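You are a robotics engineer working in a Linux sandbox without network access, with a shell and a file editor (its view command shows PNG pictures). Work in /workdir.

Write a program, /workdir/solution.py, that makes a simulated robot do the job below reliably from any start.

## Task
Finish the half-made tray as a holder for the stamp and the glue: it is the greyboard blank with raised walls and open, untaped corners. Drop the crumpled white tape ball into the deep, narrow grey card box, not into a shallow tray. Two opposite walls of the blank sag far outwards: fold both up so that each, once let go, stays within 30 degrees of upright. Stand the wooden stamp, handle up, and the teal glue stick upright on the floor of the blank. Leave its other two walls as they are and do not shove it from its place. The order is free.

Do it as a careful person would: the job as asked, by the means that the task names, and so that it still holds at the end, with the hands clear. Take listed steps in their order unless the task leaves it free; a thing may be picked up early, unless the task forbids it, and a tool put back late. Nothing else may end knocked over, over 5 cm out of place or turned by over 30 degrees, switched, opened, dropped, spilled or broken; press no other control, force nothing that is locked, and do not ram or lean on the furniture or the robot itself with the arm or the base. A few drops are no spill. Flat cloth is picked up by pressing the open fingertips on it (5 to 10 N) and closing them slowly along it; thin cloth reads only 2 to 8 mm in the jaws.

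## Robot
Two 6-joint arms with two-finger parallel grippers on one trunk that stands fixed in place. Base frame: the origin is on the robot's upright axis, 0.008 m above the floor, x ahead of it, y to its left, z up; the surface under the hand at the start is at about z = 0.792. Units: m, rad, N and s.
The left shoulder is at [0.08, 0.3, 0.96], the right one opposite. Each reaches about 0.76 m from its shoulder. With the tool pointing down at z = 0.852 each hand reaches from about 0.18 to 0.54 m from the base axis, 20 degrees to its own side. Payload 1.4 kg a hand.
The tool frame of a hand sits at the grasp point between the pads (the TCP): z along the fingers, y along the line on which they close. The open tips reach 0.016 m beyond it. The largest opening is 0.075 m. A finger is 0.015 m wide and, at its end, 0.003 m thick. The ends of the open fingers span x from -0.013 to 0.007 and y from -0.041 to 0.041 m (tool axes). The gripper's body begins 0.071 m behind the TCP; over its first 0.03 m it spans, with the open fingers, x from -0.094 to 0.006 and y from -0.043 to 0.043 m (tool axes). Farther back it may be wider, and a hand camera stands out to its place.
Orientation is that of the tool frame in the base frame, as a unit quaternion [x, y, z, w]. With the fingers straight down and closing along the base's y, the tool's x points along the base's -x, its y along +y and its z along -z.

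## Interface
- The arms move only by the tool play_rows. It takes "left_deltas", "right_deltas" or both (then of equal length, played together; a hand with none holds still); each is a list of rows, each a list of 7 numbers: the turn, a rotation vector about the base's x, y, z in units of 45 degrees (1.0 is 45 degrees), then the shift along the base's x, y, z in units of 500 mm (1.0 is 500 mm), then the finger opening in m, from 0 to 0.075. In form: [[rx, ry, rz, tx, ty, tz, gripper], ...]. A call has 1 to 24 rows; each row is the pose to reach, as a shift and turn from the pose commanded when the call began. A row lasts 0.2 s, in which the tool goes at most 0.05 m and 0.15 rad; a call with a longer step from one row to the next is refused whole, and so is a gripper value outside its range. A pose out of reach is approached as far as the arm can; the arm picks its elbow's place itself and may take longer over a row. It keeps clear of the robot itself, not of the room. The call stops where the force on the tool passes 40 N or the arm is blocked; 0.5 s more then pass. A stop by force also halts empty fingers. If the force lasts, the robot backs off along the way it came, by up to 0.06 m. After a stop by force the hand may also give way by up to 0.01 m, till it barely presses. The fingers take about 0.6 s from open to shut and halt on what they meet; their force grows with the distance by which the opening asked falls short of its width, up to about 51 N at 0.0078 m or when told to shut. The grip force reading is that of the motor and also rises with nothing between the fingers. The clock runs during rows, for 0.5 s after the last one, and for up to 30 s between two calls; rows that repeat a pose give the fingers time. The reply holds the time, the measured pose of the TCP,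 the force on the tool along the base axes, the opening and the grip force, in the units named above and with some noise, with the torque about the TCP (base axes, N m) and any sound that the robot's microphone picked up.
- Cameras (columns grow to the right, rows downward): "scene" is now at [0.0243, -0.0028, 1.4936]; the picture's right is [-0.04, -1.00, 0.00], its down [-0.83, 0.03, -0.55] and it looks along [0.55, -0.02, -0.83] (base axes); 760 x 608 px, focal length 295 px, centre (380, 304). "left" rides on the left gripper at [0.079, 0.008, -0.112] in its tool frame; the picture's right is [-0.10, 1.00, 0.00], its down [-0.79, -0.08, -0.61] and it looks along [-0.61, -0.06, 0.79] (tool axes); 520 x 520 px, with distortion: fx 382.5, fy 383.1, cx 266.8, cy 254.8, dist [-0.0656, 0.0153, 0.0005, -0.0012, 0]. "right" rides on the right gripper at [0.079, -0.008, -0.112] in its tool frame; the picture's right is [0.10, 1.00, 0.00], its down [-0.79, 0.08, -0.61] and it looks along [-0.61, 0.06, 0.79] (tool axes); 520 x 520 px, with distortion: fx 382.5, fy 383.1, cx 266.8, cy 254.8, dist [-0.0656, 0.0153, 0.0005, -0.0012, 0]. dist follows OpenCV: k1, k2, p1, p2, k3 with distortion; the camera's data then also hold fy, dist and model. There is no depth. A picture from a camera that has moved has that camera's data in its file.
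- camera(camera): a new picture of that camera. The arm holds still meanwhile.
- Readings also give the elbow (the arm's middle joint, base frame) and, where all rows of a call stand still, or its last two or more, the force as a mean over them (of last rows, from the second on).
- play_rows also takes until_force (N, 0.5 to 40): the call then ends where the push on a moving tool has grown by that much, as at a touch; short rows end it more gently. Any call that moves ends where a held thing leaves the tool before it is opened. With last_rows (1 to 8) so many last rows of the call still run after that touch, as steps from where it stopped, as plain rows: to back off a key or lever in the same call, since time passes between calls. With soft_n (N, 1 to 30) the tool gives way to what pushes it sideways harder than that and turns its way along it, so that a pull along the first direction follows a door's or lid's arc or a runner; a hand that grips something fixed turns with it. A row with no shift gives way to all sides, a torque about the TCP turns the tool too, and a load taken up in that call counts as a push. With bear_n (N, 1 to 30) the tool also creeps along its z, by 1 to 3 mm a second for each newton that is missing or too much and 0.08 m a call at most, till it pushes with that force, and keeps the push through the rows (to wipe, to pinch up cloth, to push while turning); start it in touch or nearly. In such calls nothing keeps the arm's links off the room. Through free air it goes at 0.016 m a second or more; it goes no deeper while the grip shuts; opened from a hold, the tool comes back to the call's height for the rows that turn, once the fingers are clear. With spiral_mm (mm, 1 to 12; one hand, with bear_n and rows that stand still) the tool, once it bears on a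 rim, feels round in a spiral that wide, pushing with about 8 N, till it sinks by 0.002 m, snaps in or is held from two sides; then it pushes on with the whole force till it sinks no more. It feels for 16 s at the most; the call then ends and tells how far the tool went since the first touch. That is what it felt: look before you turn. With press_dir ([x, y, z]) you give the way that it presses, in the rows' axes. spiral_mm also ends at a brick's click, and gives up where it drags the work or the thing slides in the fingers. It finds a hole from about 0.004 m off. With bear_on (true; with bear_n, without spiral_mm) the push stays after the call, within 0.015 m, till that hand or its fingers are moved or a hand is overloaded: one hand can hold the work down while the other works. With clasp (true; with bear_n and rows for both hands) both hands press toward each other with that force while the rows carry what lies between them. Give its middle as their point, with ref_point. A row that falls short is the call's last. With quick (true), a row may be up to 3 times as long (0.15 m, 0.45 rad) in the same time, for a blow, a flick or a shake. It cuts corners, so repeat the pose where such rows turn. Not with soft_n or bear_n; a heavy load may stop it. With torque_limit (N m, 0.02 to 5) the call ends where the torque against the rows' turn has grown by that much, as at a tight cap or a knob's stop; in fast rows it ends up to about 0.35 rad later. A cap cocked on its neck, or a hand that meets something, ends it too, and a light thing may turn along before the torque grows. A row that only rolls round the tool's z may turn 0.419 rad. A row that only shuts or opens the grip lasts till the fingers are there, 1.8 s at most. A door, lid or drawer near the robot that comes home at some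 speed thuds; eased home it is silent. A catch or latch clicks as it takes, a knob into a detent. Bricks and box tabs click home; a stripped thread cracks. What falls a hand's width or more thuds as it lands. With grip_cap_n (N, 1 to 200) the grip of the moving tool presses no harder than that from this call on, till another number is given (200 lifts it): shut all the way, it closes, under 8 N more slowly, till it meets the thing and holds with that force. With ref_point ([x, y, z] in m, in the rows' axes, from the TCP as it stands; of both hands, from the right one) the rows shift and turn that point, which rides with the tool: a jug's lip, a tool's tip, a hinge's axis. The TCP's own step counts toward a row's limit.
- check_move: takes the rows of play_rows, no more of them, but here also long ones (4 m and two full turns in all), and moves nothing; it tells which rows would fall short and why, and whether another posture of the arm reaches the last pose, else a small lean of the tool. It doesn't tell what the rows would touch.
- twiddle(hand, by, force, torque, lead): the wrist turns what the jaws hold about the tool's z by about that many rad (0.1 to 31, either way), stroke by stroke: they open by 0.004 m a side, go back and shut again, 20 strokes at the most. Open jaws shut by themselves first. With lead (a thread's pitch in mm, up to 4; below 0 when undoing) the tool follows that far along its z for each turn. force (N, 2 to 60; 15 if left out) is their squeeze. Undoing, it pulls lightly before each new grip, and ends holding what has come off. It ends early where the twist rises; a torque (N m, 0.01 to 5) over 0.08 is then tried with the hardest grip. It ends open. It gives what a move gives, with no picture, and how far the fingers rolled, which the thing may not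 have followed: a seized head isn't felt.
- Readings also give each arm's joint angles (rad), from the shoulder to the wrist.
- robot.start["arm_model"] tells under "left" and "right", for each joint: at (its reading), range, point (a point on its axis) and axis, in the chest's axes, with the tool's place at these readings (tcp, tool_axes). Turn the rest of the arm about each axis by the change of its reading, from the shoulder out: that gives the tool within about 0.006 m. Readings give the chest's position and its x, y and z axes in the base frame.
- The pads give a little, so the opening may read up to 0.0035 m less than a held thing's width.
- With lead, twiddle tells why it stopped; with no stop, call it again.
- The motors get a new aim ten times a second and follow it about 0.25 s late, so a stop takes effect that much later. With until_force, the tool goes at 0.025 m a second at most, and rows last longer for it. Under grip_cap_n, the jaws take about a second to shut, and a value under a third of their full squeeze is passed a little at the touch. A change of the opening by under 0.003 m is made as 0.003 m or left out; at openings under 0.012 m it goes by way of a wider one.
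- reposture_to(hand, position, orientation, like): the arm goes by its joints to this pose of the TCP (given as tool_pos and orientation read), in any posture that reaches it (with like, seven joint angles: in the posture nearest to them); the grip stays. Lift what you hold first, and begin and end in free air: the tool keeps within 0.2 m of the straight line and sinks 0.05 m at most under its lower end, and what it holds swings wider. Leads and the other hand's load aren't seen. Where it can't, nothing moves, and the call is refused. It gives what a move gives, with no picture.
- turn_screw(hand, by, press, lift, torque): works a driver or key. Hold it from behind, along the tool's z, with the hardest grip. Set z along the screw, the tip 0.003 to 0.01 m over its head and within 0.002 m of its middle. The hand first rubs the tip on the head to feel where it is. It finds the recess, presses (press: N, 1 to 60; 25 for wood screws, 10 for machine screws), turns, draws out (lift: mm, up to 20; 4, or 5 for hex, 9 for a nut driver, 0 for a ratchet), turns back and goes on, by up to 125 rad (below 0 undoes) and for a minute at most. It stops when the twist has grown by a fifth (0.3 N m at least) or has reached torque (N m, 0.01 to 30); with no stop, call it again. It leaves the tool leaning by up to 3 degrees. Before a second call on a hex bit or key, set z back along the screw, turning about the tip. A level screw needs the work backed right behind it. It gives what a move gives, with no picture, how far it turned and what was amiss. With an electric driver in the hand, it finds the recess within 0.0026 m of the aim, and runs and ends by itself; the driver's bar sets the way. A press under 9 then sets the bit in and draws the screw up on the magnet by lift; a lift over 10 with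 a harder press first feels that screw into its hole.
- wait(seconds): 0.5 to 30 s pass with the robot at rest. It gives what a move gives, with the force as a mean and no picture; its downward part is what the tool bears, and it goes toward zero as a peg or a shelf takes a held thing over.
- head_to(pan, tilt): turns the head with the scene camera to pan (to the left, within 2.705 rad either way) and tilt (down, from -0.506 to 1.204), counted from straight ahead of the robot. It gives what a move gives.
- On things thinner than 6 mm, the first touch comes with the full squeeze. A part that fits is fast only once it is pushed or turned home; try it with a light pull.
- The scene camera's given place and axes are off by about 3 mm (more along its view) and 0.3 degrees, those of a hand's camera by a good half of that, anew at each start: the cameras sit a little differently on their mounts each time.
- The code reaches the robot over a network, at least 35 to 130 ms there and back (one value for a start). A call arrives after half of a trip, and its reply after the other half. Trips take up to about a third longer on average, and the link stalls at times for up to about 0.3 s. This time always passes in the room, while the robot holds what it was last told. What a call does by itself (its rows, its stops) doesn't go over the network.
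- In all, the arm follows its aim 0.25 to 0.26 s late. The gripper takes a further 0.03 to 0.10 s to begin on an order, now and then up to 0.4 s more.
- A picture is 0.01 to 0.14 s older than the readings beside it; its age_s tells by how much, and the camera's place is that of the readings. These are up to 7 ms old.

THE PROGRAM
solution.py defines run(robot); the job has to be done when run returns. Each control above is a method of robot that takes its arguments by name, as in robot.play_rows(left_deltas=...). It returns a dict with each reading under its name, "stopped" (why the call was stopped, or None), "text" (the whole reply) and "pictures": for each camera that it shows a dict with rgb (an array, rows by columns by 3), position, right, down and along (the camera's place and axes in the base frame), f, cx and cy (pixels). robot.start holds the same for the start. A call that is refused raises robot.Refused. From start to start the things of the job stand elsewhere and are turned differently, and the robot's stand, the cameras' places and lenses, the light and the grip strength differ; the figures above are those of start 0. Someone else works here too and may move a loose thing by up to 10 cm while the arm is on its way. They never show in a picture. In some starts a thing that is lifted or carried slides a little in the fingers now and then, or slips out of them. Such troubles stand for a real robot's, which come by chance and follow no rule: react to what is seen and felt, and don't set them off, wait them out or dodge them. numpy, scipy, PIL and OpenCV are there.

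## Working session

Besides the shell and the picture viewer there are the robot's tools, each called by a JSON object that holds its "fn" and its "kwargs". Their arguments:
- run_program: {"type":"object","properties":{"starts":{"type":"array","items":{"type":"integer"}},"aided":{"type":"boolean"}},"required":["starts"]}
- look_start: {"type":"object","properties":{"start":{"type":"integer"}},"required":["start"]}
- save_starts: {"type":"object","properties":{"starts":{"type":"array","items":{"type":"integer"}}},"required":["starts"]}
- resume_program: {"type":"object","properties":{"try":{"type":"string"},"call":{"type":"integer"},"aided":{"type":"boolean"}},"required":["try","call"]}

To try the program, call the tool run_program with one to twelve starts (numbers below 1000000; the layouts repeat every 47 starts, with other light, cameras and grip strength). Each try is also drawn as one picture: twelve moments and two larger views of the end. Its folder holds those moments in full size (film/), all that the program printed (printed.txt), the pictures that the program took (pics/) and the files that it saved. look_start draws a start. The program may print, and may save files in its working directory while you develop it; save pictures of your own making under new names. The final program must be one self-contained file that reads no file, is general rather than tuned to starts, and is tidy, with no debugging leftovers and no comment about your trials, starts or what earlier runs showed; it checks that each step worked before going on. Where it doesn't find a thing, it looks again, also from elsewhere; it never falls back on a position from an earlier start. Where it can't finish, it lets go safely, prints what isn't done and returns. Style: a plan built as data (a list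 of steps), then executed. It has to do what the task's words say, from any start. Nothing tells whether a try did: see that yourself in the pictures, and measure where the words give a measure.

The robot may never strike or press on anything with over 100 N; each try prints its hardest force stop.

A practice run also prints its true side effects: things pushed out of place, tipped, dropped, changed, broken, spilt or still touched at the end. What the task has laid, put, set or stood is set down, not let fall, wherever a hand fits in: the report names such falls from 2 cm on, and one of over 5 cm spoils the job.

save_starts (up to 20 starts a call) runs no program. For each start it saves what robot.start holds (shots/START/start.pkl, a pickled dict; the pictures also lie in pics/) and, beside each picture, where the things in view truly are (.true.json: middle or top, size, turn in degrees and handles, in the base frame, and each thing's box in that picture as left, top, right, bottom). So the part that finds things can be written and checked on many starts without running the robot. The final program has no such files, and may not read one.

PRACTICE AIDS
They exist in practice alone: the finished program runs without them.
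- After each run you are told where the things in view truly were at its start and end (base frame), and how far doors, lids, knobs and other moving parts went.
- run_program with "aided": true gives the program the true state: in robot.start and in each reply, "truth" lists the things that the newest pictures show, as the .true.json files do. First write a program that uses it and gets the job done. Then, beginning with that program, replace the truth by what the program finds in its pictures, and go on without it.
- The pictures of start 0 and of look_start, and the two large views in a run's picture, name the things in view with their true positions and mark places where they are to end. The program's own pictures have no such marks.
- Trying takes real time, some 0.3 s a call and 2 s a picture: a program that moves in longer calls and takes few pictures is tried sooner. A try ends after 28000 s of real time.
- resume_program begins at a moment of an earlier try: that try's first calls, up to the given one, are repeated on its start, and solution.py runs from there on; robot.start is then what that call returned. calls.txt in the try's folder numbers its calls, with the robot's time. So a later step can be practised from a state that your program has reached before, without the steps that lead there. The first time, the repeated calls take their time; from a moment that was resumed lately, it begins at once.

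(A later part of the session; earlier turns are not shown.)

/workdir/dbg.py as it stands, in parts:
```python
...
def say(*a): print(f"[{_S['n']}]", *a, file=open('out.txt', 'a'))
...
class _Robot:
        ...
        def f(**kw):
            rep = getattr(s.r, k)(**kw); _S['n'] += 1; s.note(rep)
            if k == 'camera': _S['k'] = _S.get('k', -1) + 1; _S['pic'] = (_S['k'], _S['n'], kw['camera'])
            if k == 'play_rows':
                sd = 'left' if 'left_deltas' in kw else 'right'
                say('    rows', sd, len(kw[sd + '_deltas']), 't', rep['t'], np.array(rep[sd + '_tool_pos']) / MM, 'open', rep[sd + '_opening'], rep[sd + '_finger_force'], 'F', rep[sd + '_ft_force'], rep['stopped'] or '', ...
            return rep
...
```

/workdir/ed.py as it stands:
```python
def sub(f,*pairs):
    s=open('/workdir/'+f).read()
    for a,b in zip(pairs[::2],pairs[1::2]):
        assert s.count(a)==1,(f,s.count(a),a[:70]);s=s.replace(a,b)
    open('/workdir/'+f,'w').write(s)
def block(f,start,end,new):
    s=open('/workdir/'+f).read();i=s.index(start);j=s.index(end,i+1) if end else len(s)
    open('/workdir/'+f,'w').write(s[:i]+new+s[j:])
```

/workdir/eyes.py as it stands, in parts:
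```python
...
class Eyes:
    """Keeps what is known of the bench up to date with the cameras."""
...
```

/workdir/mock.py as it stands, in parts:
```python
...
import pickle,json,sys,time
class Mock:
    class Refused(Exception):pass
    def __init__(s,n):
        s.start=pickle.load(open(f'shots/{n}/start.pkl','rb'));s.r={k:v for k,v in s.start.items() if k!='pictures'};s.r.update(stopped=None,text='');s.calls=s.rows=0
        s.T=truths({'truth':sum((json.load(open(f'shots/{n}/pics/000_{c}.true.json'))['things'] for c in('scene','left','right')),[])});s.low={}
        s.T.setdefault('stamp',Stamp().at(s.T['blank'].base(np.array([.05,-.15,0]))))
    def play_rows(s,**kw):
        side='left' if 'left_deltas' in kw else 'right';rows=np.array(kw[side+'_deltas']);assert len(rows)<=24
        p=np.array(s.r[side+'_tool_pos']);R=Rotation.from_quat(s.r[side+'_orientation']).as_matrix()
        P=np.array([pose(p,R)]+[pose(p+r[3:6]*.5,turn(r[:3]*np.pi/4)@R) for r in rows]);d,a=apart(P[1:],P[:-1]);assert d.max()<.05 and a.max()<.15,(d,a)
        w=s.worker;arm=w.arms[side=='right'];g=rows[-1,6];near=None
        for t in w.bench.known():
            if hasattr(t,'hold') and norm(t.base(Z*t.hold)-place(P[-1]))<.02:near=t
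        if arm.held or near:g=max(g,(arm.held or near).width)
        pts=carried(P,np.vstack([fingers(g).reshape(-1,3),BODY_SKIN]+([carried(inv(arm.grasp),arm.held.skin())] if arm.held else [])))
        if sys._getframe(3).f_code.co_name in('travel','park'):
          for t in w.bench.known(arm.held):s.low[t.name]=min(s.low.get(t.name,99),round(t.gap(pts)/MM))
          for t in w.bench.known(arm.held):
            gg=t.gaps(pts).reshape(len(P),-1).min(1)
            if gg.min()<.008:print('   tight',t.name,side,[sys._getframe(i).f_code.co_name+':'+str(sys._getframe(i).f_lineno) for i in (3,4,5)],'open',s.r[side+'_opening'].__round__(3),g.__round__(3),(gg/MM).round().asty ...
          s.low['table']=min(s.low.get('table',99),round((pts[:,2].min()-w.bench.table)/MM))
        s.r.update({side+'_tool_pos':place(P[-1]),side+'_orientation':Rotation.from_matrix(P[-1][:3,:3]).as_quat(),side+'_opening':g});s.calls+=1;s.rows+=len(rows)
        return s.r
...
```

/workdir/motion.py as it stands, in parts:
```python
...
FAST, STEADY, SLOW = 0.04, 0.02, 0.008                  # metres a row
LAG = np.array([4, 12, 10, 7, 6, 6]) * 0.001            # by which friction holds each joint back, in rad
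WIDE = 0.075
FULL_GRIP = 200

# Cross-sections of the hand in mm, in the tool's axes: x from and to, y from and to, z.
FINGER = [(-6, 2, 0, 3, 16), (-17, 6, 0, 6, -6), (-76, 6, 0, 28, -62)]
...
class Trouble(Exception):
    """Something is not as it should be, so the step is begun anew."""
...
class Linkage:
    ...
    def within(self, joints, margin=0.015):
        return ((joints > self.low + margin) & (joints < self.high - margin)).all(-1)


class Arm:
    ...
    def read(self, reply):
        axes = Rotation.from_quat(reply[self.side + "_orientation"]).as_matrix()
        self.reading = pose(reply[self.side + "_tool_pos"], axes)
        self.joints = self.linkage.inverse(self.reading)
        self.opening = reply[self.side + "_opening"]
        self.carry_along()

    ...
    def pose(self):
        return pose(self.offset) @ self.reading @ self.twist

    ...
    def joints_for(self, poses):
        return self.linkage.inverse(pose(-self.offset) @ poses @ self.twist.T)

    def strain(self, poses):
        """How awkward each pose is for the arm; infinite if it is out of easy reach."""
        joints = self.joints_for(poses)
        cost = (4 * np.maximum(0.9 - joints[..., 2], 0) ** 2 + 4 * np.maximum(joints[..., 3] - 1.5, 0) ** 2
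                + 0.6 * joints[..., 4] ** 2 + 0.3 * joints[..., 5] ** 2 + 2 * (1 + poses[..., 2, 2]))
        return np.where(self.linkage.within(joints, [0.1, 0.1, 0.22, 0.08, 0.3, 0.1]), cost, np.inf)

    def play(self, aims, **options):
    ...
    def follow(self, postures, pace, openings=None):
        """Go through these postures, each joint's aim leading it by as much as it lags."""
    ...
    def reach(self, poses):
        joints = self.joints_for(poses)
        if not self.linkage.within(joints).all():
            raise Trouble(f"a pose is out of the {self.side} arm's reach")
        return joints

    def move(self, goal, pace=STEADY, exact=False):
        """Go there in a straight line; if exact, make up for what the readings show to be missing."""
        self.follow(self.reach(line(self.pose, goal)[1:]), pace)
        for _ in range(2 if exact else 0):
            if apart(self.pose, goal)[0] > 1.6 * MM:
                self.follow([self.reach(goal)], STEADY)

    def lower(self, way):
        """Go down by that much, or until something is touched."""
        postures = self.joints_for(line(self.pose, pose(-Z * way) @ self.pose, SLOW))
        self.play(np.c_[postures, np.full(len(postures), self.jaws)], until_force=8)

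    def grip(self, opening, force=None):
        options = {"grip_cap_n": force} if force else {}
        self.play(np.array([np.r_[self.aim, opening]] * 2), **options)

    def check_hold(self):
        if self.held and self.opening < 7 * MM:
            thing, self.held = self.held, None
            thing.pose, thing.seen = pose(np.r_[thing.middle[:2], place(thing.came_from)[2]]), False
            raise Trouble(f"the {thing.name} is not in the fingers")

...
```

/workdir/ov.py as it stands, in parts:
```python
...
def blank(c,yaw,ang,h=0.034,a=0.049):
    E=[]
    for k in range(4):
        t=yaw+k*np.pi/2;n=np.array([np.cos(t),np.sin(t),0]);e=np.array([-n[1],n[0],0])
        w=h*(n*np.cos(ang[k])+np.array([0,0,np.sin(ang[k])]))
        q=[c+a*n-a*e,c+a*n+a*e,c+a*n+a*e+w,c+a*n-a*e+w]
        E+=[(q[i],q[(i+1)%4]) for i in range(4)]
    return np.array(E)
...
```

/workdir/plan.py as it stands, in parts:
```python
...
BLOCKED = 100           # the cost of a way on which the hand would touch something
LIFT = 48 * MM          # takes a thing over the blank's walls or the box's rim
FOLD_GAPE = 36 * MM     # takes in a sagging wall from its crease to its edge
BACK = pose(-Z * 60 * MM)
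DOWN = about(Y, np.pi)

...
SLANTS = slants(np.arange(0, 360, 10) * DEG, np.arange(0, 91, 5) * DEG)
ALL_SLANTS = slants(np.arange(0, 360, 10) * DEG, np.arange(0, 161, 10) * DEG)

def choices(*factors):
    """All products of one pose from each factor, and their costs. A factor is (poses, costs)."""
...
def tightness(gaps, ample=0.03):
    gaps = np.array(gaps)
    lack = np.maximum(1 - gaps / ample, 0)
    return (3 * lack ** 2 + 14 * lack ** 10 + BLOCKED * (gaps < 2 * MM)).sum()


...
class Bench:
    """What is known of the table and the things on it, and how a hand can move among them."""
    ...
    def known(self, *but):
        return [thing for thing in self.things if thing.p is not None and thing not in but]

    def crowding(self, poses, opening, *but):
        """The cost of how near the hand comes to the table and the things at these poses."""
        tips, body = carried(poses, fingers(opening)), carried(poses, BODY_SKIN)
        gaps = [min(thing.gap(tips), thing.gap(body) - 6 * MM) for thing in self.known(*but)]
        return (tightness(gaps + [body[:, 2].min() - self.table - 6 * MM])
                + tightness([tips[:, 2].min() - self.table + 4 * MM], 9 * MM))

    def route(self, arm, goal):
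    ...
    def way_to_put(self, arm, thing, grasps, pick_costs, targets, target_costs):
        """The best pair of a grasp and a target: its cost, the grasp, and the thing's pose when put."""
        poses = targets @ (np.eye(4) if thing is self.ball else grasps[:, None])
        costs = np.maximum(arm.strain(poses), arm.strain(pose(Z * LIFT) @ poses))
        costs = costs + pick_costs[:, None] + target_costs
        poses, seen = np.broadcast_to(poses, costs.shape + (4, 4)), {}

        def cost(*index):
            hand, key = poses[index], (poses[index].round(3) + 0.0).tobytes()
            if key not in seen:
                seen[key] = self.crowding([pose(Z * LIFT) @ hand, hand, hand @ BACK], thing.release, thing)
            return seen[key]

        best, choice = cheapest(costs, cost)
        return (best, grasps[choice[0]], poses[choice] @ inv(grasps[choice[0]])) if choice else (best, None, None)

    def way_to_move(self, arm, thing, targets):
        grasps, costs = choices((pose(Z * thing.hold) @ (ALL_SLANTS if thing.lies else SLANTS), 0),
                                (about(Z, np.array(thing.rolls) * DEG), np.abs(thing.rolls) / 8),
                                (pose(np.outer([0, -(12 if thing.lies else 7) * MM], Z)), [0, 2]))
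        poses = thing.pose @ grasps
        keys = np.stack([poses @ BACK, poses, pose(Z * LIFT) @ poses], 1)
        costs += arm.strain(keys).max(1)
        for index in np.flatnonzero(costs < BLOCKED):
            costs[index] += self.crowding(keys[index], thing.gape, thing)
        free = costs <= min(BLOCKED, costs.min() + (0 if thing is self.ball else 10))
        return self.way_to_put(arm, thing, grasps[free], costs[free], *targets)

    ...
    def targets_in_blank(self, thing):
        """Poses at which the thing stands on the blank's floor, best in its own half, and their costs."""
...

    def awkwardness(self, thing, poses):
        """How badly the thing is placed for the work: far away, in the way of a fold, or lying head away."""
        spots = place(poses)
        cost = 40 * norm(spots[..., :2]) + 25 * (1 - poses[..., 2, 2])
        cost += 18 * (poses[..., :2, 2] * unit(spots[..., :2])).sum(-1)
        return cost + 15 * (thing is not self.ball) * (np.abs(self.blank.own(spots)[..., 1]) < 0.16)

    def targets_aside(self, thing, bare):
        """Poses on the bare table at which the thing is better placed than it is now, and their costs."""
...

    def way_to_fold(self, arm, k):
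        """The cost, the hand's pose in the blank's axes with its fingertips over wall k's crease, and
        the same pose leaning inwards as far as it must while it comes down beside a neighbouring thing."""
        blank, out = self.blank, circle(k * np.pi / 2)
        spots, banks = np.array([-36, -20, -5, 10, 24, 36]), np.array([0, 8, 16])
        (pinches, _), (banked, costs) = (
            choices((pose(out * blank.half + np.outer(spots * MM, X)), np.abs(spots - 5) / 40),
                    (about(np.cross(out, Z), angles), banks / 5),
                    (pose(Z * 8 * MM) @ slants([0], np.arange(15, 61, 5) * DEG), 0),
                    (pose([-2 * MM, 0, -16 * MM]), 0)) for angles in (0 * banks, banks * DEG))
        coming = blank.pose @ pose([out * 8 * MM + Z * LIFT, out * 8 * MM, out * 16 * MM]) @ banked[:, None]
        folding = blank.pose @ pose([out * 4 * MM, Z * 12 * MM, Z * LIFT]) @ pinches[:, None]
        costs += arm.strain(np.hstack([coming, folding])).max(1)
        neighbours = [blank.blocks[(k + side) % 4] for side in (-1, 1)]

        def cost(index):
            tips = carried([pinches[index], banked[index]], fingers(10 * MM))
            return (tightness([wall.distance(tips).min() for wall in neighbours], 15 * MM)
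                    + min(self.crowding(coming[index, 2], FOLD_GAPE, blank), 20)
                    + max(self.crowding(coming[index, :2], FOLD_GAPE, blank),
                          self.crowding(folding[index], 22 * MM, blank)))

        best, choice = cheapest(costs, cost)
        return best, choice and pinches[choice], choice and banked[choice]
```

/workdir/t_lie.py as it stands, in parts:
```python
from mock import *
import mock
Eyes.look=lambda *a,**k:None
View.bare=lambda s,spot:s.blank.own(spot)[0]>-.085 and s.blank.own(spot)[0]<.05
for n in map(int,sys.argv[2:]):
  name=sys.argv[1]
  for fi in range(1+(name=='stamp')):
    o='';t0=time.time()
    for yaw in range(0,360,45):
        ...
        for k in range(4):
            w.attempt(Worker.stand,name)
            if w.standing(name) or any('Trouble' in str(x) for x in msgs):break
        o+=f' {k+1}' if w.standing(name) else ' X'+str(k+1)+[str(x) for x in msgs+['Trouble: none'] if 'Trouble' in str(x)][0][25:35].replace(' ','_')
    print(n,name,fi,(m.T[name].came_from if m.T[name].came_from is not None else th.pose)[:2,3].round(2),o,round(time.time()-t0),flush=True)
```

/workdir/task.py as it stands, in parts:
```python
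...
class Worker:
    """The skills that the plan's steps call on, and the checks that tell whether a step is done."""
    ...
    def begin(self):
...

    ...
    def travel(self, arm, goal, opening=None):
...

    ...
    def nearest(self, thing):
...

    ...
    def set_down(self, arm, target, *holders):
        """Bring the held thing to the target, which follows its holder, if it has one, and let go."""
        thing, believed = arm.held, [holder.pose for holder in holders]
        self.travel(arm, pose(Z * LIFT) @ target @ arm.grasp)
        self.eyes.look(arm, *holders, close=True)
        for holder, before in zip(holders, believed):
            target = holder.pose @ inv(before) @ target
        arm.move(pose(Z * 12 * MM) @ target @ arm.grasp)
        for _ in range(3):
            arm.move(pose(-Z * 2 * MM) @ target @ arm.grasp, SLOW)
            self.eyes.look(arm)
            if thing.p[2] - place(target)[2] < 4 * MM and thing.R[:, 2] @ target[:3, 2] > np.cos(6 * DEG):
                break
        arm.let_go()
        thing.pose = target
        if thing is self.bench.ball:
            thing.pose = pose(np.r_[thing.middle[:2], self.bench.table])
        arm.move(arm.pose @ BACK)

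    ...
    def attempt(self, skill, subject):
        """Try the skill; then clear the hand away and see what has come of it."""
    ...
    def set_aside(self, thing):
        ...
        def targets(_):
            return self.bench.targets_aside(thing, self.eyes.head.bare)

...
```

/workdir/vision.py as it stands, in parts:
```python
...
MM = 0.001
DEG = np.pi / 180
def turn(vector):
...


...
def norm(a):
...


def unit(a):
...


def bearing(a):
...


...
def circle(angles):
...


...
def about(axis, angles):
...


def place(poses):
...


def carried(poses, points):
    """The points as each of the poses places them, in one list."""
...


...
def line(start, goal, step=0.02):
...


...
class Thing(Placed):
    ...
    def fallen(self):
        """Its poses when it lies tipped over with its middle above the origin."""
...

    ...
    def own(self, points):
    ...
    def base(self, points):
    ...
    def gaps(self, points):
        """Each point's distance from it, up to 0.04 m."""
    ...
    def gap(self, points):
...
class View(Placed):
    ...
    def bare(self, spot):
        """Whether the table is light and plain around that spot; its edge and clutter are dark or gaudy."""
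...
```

```bash
cd /workdir && python3 - <<'E'
from ed import *
sub('t_lie.py',"            w.attempt(Worker.stand,name)\n","""            try:w.attempt(Worker.stand,name)
            except Trouble:print(yaw,msgs,TB[-4:],w.busy.joints.round(2),w.busy.linkage.low.round(2),w.busy.linkage.high.round(2));break
""","for n in map","""import traceback
TB=[]
Trouble.__init__=lambda s,*a:TB.append([f'{f.name}:{f.lineno}' for f in traceback.extract_stack()[2:-1]])
for n in map""")
E
export OMP_NUM_THREADS=1; timeout 560 python3 t_lie.py glue 0  > a.txt 2>&1 & timeout 560 python3 t_lie.py stamp 3 > b.txt 2>&1; wait; cat a.txt b.txt | cut -c1-900
```

```text
45 [('  aside', 'glue', 'left', array([532., 273.]), array([515., 146.]), array([-0.7, -0.7,  0. ])), ("Trouble: a pose is out of the left arm's reach.",), ("Trouble: a pose is out of the left arm's reach.",), ("Trouble: a pose is out of the left arm's reach.",)] [['clear:137', 'move:182', 'reach:177'], ['clear:137', 'move:182', 'reach:177'], ['clear:137', 'move:182', 'reach:177'], []] [-0.4  0.9  0.8  1.6  0.3  2. ] [-2.6 -1.5  0.2 -1.3 -1.5 -2.1] [3.  2.1 2.8 1.8 1.5 2.1]
90 [('  aside', 'glue', 'left', array([518., 239.]), array([515., 146.]), array([-0.7, -0.7,  0. ])), ("Trouble: a pose is out of the left arm's reach.",), ("Trouble: a pose is out of the left arm's reach.",), ("Trouble: a pose is out of the left arm's reach.",)] [['clear:137', 'move:182', 'reach:177'], ['clear:137', 'move:182', 'reach:177'], ['clear:137', 'move:182', 'reach:177'], []] [-0.4  0.9  0.7  1.7  0.3  2. ] [-2.6 -1.5  0.2 -1.3 -1.5 -2.1] [3.  2.1 2.8 1.8 1.5 2.1]
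135 [('  aside', 'glue', 'left', array([532., 205.]), array([515., 146.]), array([-0.7, -0.7,  0. ])), ("Trouble: a pose is out of the left arm's reach.",), ("Trouble: a pose is out of the left arm's reach.",), ("Trouble: a pose is out of the left arm's reach.",)] [['clear:137', 'move:182', 'reach:177'], ['clear:137', 'move:182', 'reach:177'], ['clear:137', 'move:182', 'reach:177'], []] [-0.4  0.9  0.8  1.6  0.3  2. ] [-2.6 -1.5  0.2 -1.3 -1.5 -2.1] [3.  2.1 2.8 1.8 1.5 2.1]
0 glue 0 [0.6 0.3]  X1y_to_put_t X1of_the_lef X1of_the_lef X1of_the_lef 1 X1y_to_move_ X1y_to_move_ X1y_to_move_ 7
90 [('  aside', 'stamp', 'right', array([ 578., -273.]), array([ 517., -261.]), array([-0.7,  0.7, -0. ])), ("Trouble: a pose is out of the right arm's reach.",), ("Trouble: a pose is out of the right arm's reach.",), ("Trouble: a pose is out of the right arm's reach.",)] [['clear:137', 'move:182', 'reach:177'], ['clear:137', 'move:182', 'reach:177'], ['clear:137', 'move:182', 'reach:177'], []] [ 0.   0.9  0.7  1.8 -0.5 -2. ] [-2.6 -1.5  0.2 -1.3 -1.5 -2.1] [3.  2.1 2.8 1.8 1.5 2.1]
3 stamp 0 [ 0.6 -0.2]  1 X1y_to_put_t X1of_the_rig 2 X1y_to_put_t 1 X1y_to_move_ 1 9
0 [('  aside', 'stamp', 'right', array([ 580., -273.]), array([ 495., -308.]), array([-0.2,  0.9, -0.3])), ("Trouble: a pose is out of the right arm's reach.",), ("Trouble: a pose is out of the right arm's reach.",), ("Trouble: a pose is out of the right arm's reach.",)] [['clear:137', 'move:182', 'reach:177'], ['clear:137', 'move:182', 'reach:177'], ['clear:137', 'move:182', 'reach:177'], []] [-0.1  0.8  0.9  1.6 -0.5 -2. ] [-2.6 -1.5  0.2 -1.3 -1.5 -2.1] [3.  2.1 2.8 1.8 1.5 2.1]
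45 [('   tight', 'stamp', 'right', ['travel:51', 'pick:99', 'set_aside:166'], 'open', np.float64(0.075), np.float64(0.05), array([40, 40, 40, 40, 30,  3])), ('  aside', 'stamp', 'right', array([ 591., -298.]), array([ 499., -269.]), array([-0.2,  0.9, -0.3])), ("Trouble: a pose is out of the right arm's reach.",), ("Trouble: a pose is out of the right arm's reach.",), ("Trouble: a pose is out of the right arm's reach.",)] [['clear:137', 'move:182', 'reach:177'], ['clear:137', 'move:182', 'reach:177'], ['clear:137', 'move:182', 'reach:177'], []] [-0.   0.6  1.2  1.3 -0.6 -2. ] [-2.6 -1.5  0.2 -1.3 -1.5 -2.1] [3.  2.1 2.8 1.8 1.5 2.1]
315 [('  aside', 'stamp', 'right', array([ 591., -248.]), array([ 495., -308.]), array([-0.2,  0.9, -0.3])), ("Trouble: a pose is out of the right arm's reach.",), ("Trouble: a pose is out of the right arm's reach.",), ("Trouble: a pose is out of the right arm's reach.",)] [['clear:137', 'move:182', 'reach:177'], ['clear:137', 'move:182', 'reach:177'], ['clear:137', 'move:182', 'reach:177'], []] [-0.1  0.8  0.9  1.6 -0.5 -2. ] [-2.6 -1.5  0.2 -1.3 -1.5 -2.1] [3.  2.1 2.8 1.8 1.5 2.1]
3 stamp 1 [ 0.6 -0.2]  X1of_the_rig X1of_the_rig X1y_to_put_t 2 X1y_to_move_ 1 X1y_to_put_t X1of_the_rig 8
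```

```bash
cd /workdir && python3 - <<'E'
from ed import *
s=open('task.py').read().replace("arm.move(arm.pose @ BACK)","arm.withdraw()");open('task.py','w').write(s)
sub('plan.py',"BACK = pose(-Z * 60 * MM)\n","",
"""        costs = np.maximum(arm.strain(poses), arm.strain(pose(Z * LIFT) @ poses))
        costs = costs + pick_costs[:, None] + target_costs
""","""        costs = np.max([arm.strain(hands) for hands in (pose(Z * LIFT) @ poses, poses, poses @ BACK)], 0)
        costs = costs + pick_costs[:, None] + target_costs
""","(0 if thing is self.ball else 10)","(0 if thing is self.ball else 40 if thing.lies else 10)")
sub('motion.py',"FULL_GRIP = 200\n","FULL_GRIP = 200\nBACK = pose(-Z * 60 * MM)                               # from where the hand comes to a thing\n",
"""    def lower(self""","""    def withdraw(self):
        \"\"\"Draw back along the fingers, as nearly as the joints allow.\"\"\"
        postures = self.joints_for(line(self.pose, self.pose @ BACK)[1:])
        self.follow(np.clip(postures, self.linkage.low + 0.03, self.linkage.high - 0.03), STEADY)

    def lower(self""",
"""        return np.where(self.linkage.within(joints, [0.1, 0.1, 0.22, 0.08, 0.3, 0.1]), cost, np.inf)
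""","""        reserve = np.array([0.1, 0.1, 0.22, 0.08, 0.3, 0.1]) * (0.5 if self.held else 1)
        return np.where(self.linkage.within(joints, reserve), cost, np.inf)
""")
sub('t_lie.py',"[0][25:35].replace(' ','_')","[0][27:32].replace(' ','_')")
E
export OMP_NUM_THREADS=1; timeout 560 python3 t_lie.py glue 0 3 9 17 31 46 14 4 5 > a.txt 2>&1 & timeout 560 python3 t_lie.py stamp 0 3 9 31 46 > b.txt 2>&1; wait; cat a.txt b.txt | cut -c1-400
```

```text
0 glue 0 [0.6 0.3]  X1to_pu 2 2 2 1 X1to_mo X1to_mo X1to_mo 8
3 glue 0 [0.5 0.1]  2 2 2 2 1 1 X1to_mo 1 12
9 glue 0 [0.6 0.1]  2 2 2 2 X1to_pu X1to_pu X1to_mo X1to_pu 12
17 glue 0 [0.6 0.1]  X1to_pu 2 2 X1to_pu X1to_pu X1to_mo X1to_mo X1to_pu 9
31 glue 0 [0.6 0.3]  X1to_pu 2 2 2 1 X1to_mo X1to_mo X1to_mo 8
46 glue 0 [0.6 0.1]  X1to_pu X1to_pu X1to_pu X2to_pu 1 X1to_mo X1to_mo 1 6
14 glue 0 [ 0.6 -0.2]  . X1to_pu 2 . . 1 X1to_mo . 4
4 glue 0 [0.5 0.2]  1 2 2 1 1 X1to_pu X1to_mo 1 8
5 glue 0 [0.6 0.1]  X1to_pu 2 2 2 X1to_pu X1to_mo X1to_mo 1 12
0 stamp 0 [ 0.7 -0.1]  X1to_mo X1to_mo X1to_mo X1to_mo X1to_mo X1to_mo X1to_mo X1to_mo 11
0 stamp 1 [ 0.7 -0.1]  X1to_mo X1to_mo X1to_mo X1to_mo X1to_mo X1to_mo X1to_mo X1to_mo 5
3 stamp 0 [ 0.6 -0.2]  1 X1to_pu 2 2 X1to_pu 1 X1to_mo 1 8
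3 stamp 1 [ 0.6 -0.2]  2 2 X1to_pu 2 X1to_mo 1 X1to_pu 2 9
9 stamp 0 [ 0.7 -0.1]  X1to_mo 2 2 2 X1to_pu X1to_mo X1to_mo X1to_mo 17
9 stamp 1 [ 0.7 -0.1]  X1to_pu 2 X1to_mo X1to_mo X1to_mo X1to_mo X1to_mo X1to_pu 9
31 stamp 0 [ 0.6 -0.1]  1 2 2 2 X1to_pu 1 X1to_mo X1to_mo 16
31 stamp 1 [ 0.6 -0.1]  2 2 X1to_pu 2 X1to_mo X1to_mo 1 X1to_pu 13
46 stamp 0 [ 0.7 -0.3]  X1to_pu 2 2 2 X1to_pu X1to_mo X1to_mo X1to_mo 10
46 stamp 1 [ 0.7 -0.3]  2 X1to_pu X1to_mo X1to_pu X1to_mo X1to_pu X1to_mo X1to_pu 6
```

```bash
cd /workdir && cat > t_lie2.py <<'E'
from mock import *
for n,name,fi,spot in [(0,'glue',0,(-.04,.2)),(46,'glue',0,(-.08,.2)),(46,'stamp',0,(-.08,-.16)),(46,'stamp',1,(-.08,-.16))]:
    m=Mock(n);m.T['ball'].p=m.T['box'].p;m.T['blank'].walls=np.ones(4)*75*DEG;w=Worker(m);w.begin();b=w.bench;th=getattr(b,name);p=b.blank.base(np.r_[spot,0])
    for arm in w.arms:
        o=''
        for yaw in range(0,360,15):
            f=th.fallen()[fi];th.pose=pose(p)@about(Z,yaw*DEG-bearing(f[:3,2])+bearing(p-arm.linkage.origin))@f
            c=b.way_to_move(arm,th,b.targets_in_blank(th))[0];o+=f'{c:3.0f}' if c<100 else '  .'
        print(f'{n:2d} {name:5s}',fi,p[:2].round(2),arm.side[0],'\t',o)
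print('\t\t\t\t',''.join(f'{y//15:3d}' for y in range(0,360,15)))
m=Mock(46);m.T['ball'].p=m.T['box'].p;w=Worker(m);w.begin();b=w.bench;th=b.glue;th.pose=pose(th.p)@th.fallen()[0]
_w=Bench.way_to_put
def wp(s,arm,t,g,pc,T,tc):r=_w(s,arm,t,g,pc,T,tc);print(arm.side,len(g),len(T),round(r[0]),tc.min(initial=99).round(),r[1] is not None and (place(r[1])/MM).round(),arm.held and (place(arm.grasp)/MM).round());return r
Bench.way_to_put=wp;Eyes.look=lambda *a,**k:None
w.attempt(Worker.stand,'glue')
E
OMP_NUM_THREADS=1 python3 t_lie2.py
```

```text
 0 glue  0 [0.5 0.1] l 	   .  .  .  .  .  .  6  5  5  .  .  .  .  .  .  .  5  5  7  .  .  .  .  .
 0 glue  0 [0.5 0.1] r 	   .  .  .  .  .  .  .  .  .  .  .  .  .  .  .  .  .  .  .  .  .  .  .  .
46 glue  0 [0.6 0.1] l 	   .  .  .  .  .  .  .  6  5  .  .  .  .  .  .  .  5  6  .  .  .  .  .  .
46 glue  0 [0.6 0.1] r 	   .  .  .  .  .  .  .  .  .  .  .  .  .  .  .  .  .  .  .  .  .  .  .  .
46 stamp 0 [ 0.5 -0.3] l 	   .  .  .  .  .  .  .  .  .  .  .  .  .  .  .  .  .  .  .  .  .  .  .  .
46 stamp 0 [ 0.5 -0.3] r 	   .  .  .  . 16  9  8  6  6 11 11  .  .  . 10 10  6  6  7  9 11  .  .  .
46 stamp 1 [ 0.5 -0.3] l 	   .  .  .  .  .  .  .  .  .  .  .  .  .  .  .  .  .  .  .  .  .  .  .  .
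46 stamp 1 [ 0.5 -0.3] r 	   .  .  .  .  .  . 19 10  9 18 18  .  .  . 18 17  9  9 17  .  .  .  .  .
				   0  1  2  3  4  5  6  7  8  9 10 11 12 13 14 15 16 17 18 19 20 21 22 23
left 5 432 100 0.0 False None
right 0 432 100 0.0 False None
left 5 432 100 0.0 False None
right 0 432 100 0.0 False None
left 5 216 22 0.0 [-4. 11. 66.] None
right 0 216 100 0.0 False None
left 5 216 22 0.0 [-4. 11. 66.] None
left 1 216 100 0.0 False [-3.  8. 68.]
  Trouble: there is no way to put the glue down.
```

```bash
cd /workdir && python3 - <<'E'
from ed import *
block('plan.py','    def awkwardness','    def way_to_fold','''    def targets_aside(self, thing, bare, shoulder):
        """Poses on the bare table at which the thing is better placed than it is now, and their costs."""
        def awkwardness(poses):
            """Far away is bad, and so is in the way of a fold; lying is least bad across the arm's reach."""
            ways, axes = (place(poses) - shoulder)[..., :2], poses[..., :2, 2]
            askew = np.abs((axes * unit(ways)).sum(-1) + 0.4 * norm(axes))
            in_lane = (thing is not self.ball) * (np.abs(self.blank.own(place(poses))[..., 1]) < 0.16)
            return 40 * norm(ways) + 25 * norm(axes) + 40 * askew + 15 * in_lane * (not thing.lies)

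        steps = np.arange(-6, 7) * 0.04
        spots = [spot for spot in self.blank.base(np.array([(x, y, 0) for x in steps[2:8] for y in steps]))
                 if bare(spot) and all(norm(other.p - spot) > other.radius + 0.035 for other in self.known(thing))]
        spots = sorted(spots, key=lambda spot: awkwardness(pose(spot)))[:14]
        poses, _ = choices((pose(np.reshape(spots, (-1, 3))), 0), (about(Z, np.arange(0, 360, 10) * DEG), 0),
                           ([np.eye(4)] + thing.fallen() * thing.lies, 0))
        costs = awkwardness(poses)
        better = costs < awkwardness(thing.pose) - 2
        return poses[better], costs[better] - costs.min(initial=BLOCKED)

''')
sub('plan.py',"def crowding(self, poses, opening, *but):","def crowding(self, poses, opening, but, slack=0.0):",
"""        gaps = [min(thing.gap(tips), thing.gap(body) - 6 * MM) for thing in self.known(*but)]
        return (tightness(gaps + [body[:, 2].min() - self.table - 6 * MM])
                + tightness([tips[:, 2].min() - self.table + 4 * MM], 9 * MM))
""","""        gaps = [min(thing.gap(tips), thing.gap(body) - 6 * MM) for thing in self.known(but)]
        return (tightness(np.r_[gaps, body[:, 2].min() - self.table - 6 * MM] + slack)
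                + tightness([tips[:, 2].min() - self.table + 3 * MM + slack], 8 * MM))
""","""                seen[key] = self.crowding([pose(Z * LIFT) @ hand, hand, hand @ BACK], thing.release, thing)
""","""                seen[key] = self.crowding([pose(Z * LIFT) @ hand, hand, hand @ BACK], thing.release, thing,
                                          3 * MM if arm.held else 0)
""")
sub('task.py',"self.eyes.head.bare)","self.eyes.head.bare, self.nearest(thing).linkage.origin)")
sub('mock.py',"class Mock:","import motion;motion.LAG[:]*=.4\nclass Mock:")
E
export OMP_NUM_THREADS=1; (timeout 400 python3 t_lie.py glue 0 3 9 17 31 46 14 4 5; python3 mock.py 9 17 39 21) > a.txt 2>&1 & timeout 560 python3 t_lie.py stamp 0 3 9 31 46 > b.txt 2>&1; wait; cat a.txt b.txt | cut -c1-400
```

```text
0 glue 0 [0.6 0.3]  2 2 2 2 1 X1to_mo X1to_mo X1to_mo 10
3 glue 0 [0.5 0.1]  2 2 2 2 1 1 X1to_mo 1 13
9 glue 0 [0.6 0.1]  2 2 2 3 X1to_mo 2 X1to_mo 2 17
17 glue 0 [0.6 0.1]  X1to_mo 2 2 2 X1to_mo X1to_mo X1to_mo 2 13
31 glue 0 [0.6 0.3]  2 2 2 2 1 X1to_mo X1to_mo X1to_mo 10
46 glue 0 [0.6 0.1]  3 3 3 2 1 X1to_mo X1to_mo 1 13
14 glue 0 [ 0.6 -0.2]  . 2 2 . . 1 X1to_mo . 5
4 glue 0 [0.5 0.2]  1 2 2 1 1 2 X1to_mo 1 10
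5 glue 0 [0.6 0.1]  2 2 2 2 2 X1to_mo X1to_mo 1 15
  aside glue left [530.  30.] [488. 165.] [ 0. -0.  1.]
9 calls 93 rows 463 {'table': 45, 'blank': 23, 'box': 35, 'stamp': 23, 'glue': 18, 'ball': 22} 8
   tight glue right ['travel:51', 'inspect:60', 'fold:235'] open 0.024 0.075 [ 1 16 40 40 40]
17 calls 84 rows 438 {'table': 47, 'blank': 16, 'box': 33, 'stamp': 15, 'glue': 1, 'ball': 26} 6
  aside glue left [574. 109.] [508. 259.] [-0.  0.  1.]
39 calls 100 rows 500 {'table': 45, 'blank': 24, 'box': 33, 'stamp': 23, 'glue': 18, 'ball': 20} 6
   tight box right ['travel:51', 'inspect:60', 'fold:235'] open 0.024 0.075 [ 3 32 40 40 40]
21 calls 78 rows 454 {'table': 42, 'blank': 22, 'box': 3, 'stamp': 21, 'glue': 29, 'ball': 22} 12
0 stamp 0 [ 0.7 -0.1]  X1to_mo X1to_mo X1to_mo X1to_mo X1to_mo X1to_mo X1to_mo X1to_mo 12
0 stamp 1 [ 0.7 -0.1]  X1to_mo X1to_mo X1to_mo X1to_mo X1to_mo X1to_mo X1to_mo X1to_mo 6
3 stamp 0 [ 0.6 -0.2]  1 2 2 2 2 1 X1to_mo 1 11
3 stamp 1 [ 0.6 -0.2]  2 2 2 2 X1to_mo 1 2 2 11
9 stamp 0 [ 0.7 -0.1]  X1to_mo 2 2 2 2 X1to_mo X1to_mo X1to_mo 20
9 stamp 1 [ 0.7 -0.1]  2 2 X1to_mo X1to_mo X1to_mo X1to_mo X1to_mo 2 12
31 stamp 0 [ 0.6 -0.1]  1 2 2 2 2 1 X1to_mo X1to_mo 18
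31 stamp 1 [ 0.6 -0.1]  2 2 2 2 X1to_mo X1to_mo 1 2 15
46 stamp 0 [ 0.7 -0.3]  2 2 2 2 2 X1to_mo X1to_mo X1to_mo 10
46 stamp 1 [ 0.7 -0.3]  2 2 X1to_mo X1to_mo X1to_mo X1to_mo X1to_mo 2 7
```

```bash
cd /workdir && python3 - <<'E'
from ed import *
sub('plan.py',"np.arange(0, 161, 10) * DEG","np.arange(-150, 151, 10) * DEG")
sub('mock.py',"pts=carried(P,","pts=carried(P[1:],","gg=t.gaps(pts).reshape(len(P),-1)","gg=t.gaps(pts).reshape(len(P)-1,-1)")
E
export OMP_NUM_THREADS=1; (timeout 400 python3 t_lie.py glue 0 3 9 17 31 46 14 4 5) > a.txt 2>&1 & timeout 560 python3 t_lie.py stamp 0 3 9 31 46 > b.txt 2>&1; wait; cat a.txt b.txt | cut -c1-200
cat > drop.py <<'E'
_pick = Worker.pick; _dropped = set()
def _dpick(self, thing, targets):
    arm = _pick(self, thing, targets)
    if thing.name not in _dropped:
        _dropped.add(thing.name); b = self.bench; rng = np.random.default_rng(int(b.blank.p[0] * 1e6) + len(_dropped))
        if thing is b.ball:
            spots = [s for s in b.blank.base(np.array([(x, y, 0) for x in (-.04, 0, .03) for y in (-.13, -.18, .13, .18)])) if all(norm(o.p - s) > o.radius + .02 for o in b.known(thing))]
            s = spots[rng.integers(len(spots))]; goal = pose(np.r_[s[:2] - thing.p[:2], 0.0]) @ arm.pose
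            if arm.strain(goal) < 99: self.travel(arm, goal)
        else:
            for _ in range(20):
                goal = pose(place(arm.pose) - Z * .02, turn(circle(np.array(rng.uniform(0, 7))) * (.5 if thing is b.glue else .9)) @ arm.pose[:3, :3])
                if arm.strain(line(arm.pose, goal)).max() < 99 and b.crowding(line(arm.pose, goal), .05, thing) < 30: arm.move(goal); break
        say('DROP', thing.name); arm.grip(.07); arm.move(pose(Z * .05) @ arm.pose); arm.grip(0); arm.check_hold()
    return arm
Worker.pick = _dpick
E
./mk.sh vision.py motion.py plan.py eyes.py task.py dbg.py drop.py
```

```text
0 glue 0 [0.6 0.3]  2 2 2 2 1 2 2 2 18
3 glue 0 [0.5 0.1]  1 2 2 2 1 1 1 1 14
9 glue 0 [0.6 0.1]  2 2 2 3 1 1 1 1 19
17 glue 0 [0.6 0.1]  X1to_mo 2 2 2 X1to_mo 2 1 1 18
31 glue 0 [0.6 0.3]  2 2 2 2 1 1 1 1 12
46 glue 0 [0.6 0.1]  3 3 3 2 1 2 2 1 22
14 glue 0 [ 0.6 -0.2]  . 2 2 . . 1 1 . 7
4 glue 0 [0.5 0.2]  1 2 2 1 1 2 1 1 14
5 glue 0 [0.6 0.1]  2 2 2 2 2 1 1 1 21
0 stamp 0 [ 0.7 -0.1]  1 X1to_mo X1to_mo X1to_mo X1to_mo 1 1 1 14
0 stamp 1 [ 0.7 -0.1]  X1to_mo X1to_mo X1to_mo 2 1 1 2 X1to_mo 17
3 stamp 0 [ 0.6 -0.2]  1 2 2 2 1 1 1 1 12
3 stamp 1 [ 0.6 -0.2]  2 2 2 1 1 1 1 2 14
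9 stamp 0 [ 0.7 -0.1]  1 2 2 2 2 1 1 1 24
9 stamp 1 [ 0.7 -0.1]  2 2 X1to_mo 2 1 1 2 2 28
31 stamp 0 [ 0.6 -0.1]  1 1 2 2 1 1 1 1 20
31 stamp 1 [ 0.6 -0.1]  2 2 2 1 1 1 1 2 25
46 stamp 0 [ 0.7 -0.3]  1 2 2 2 2 1 1 1 14
46 stamp 1 [ 0.7 -0.3]  2 2 X1to_mo 1 1 1 2 2 13
1448 solution.py
```

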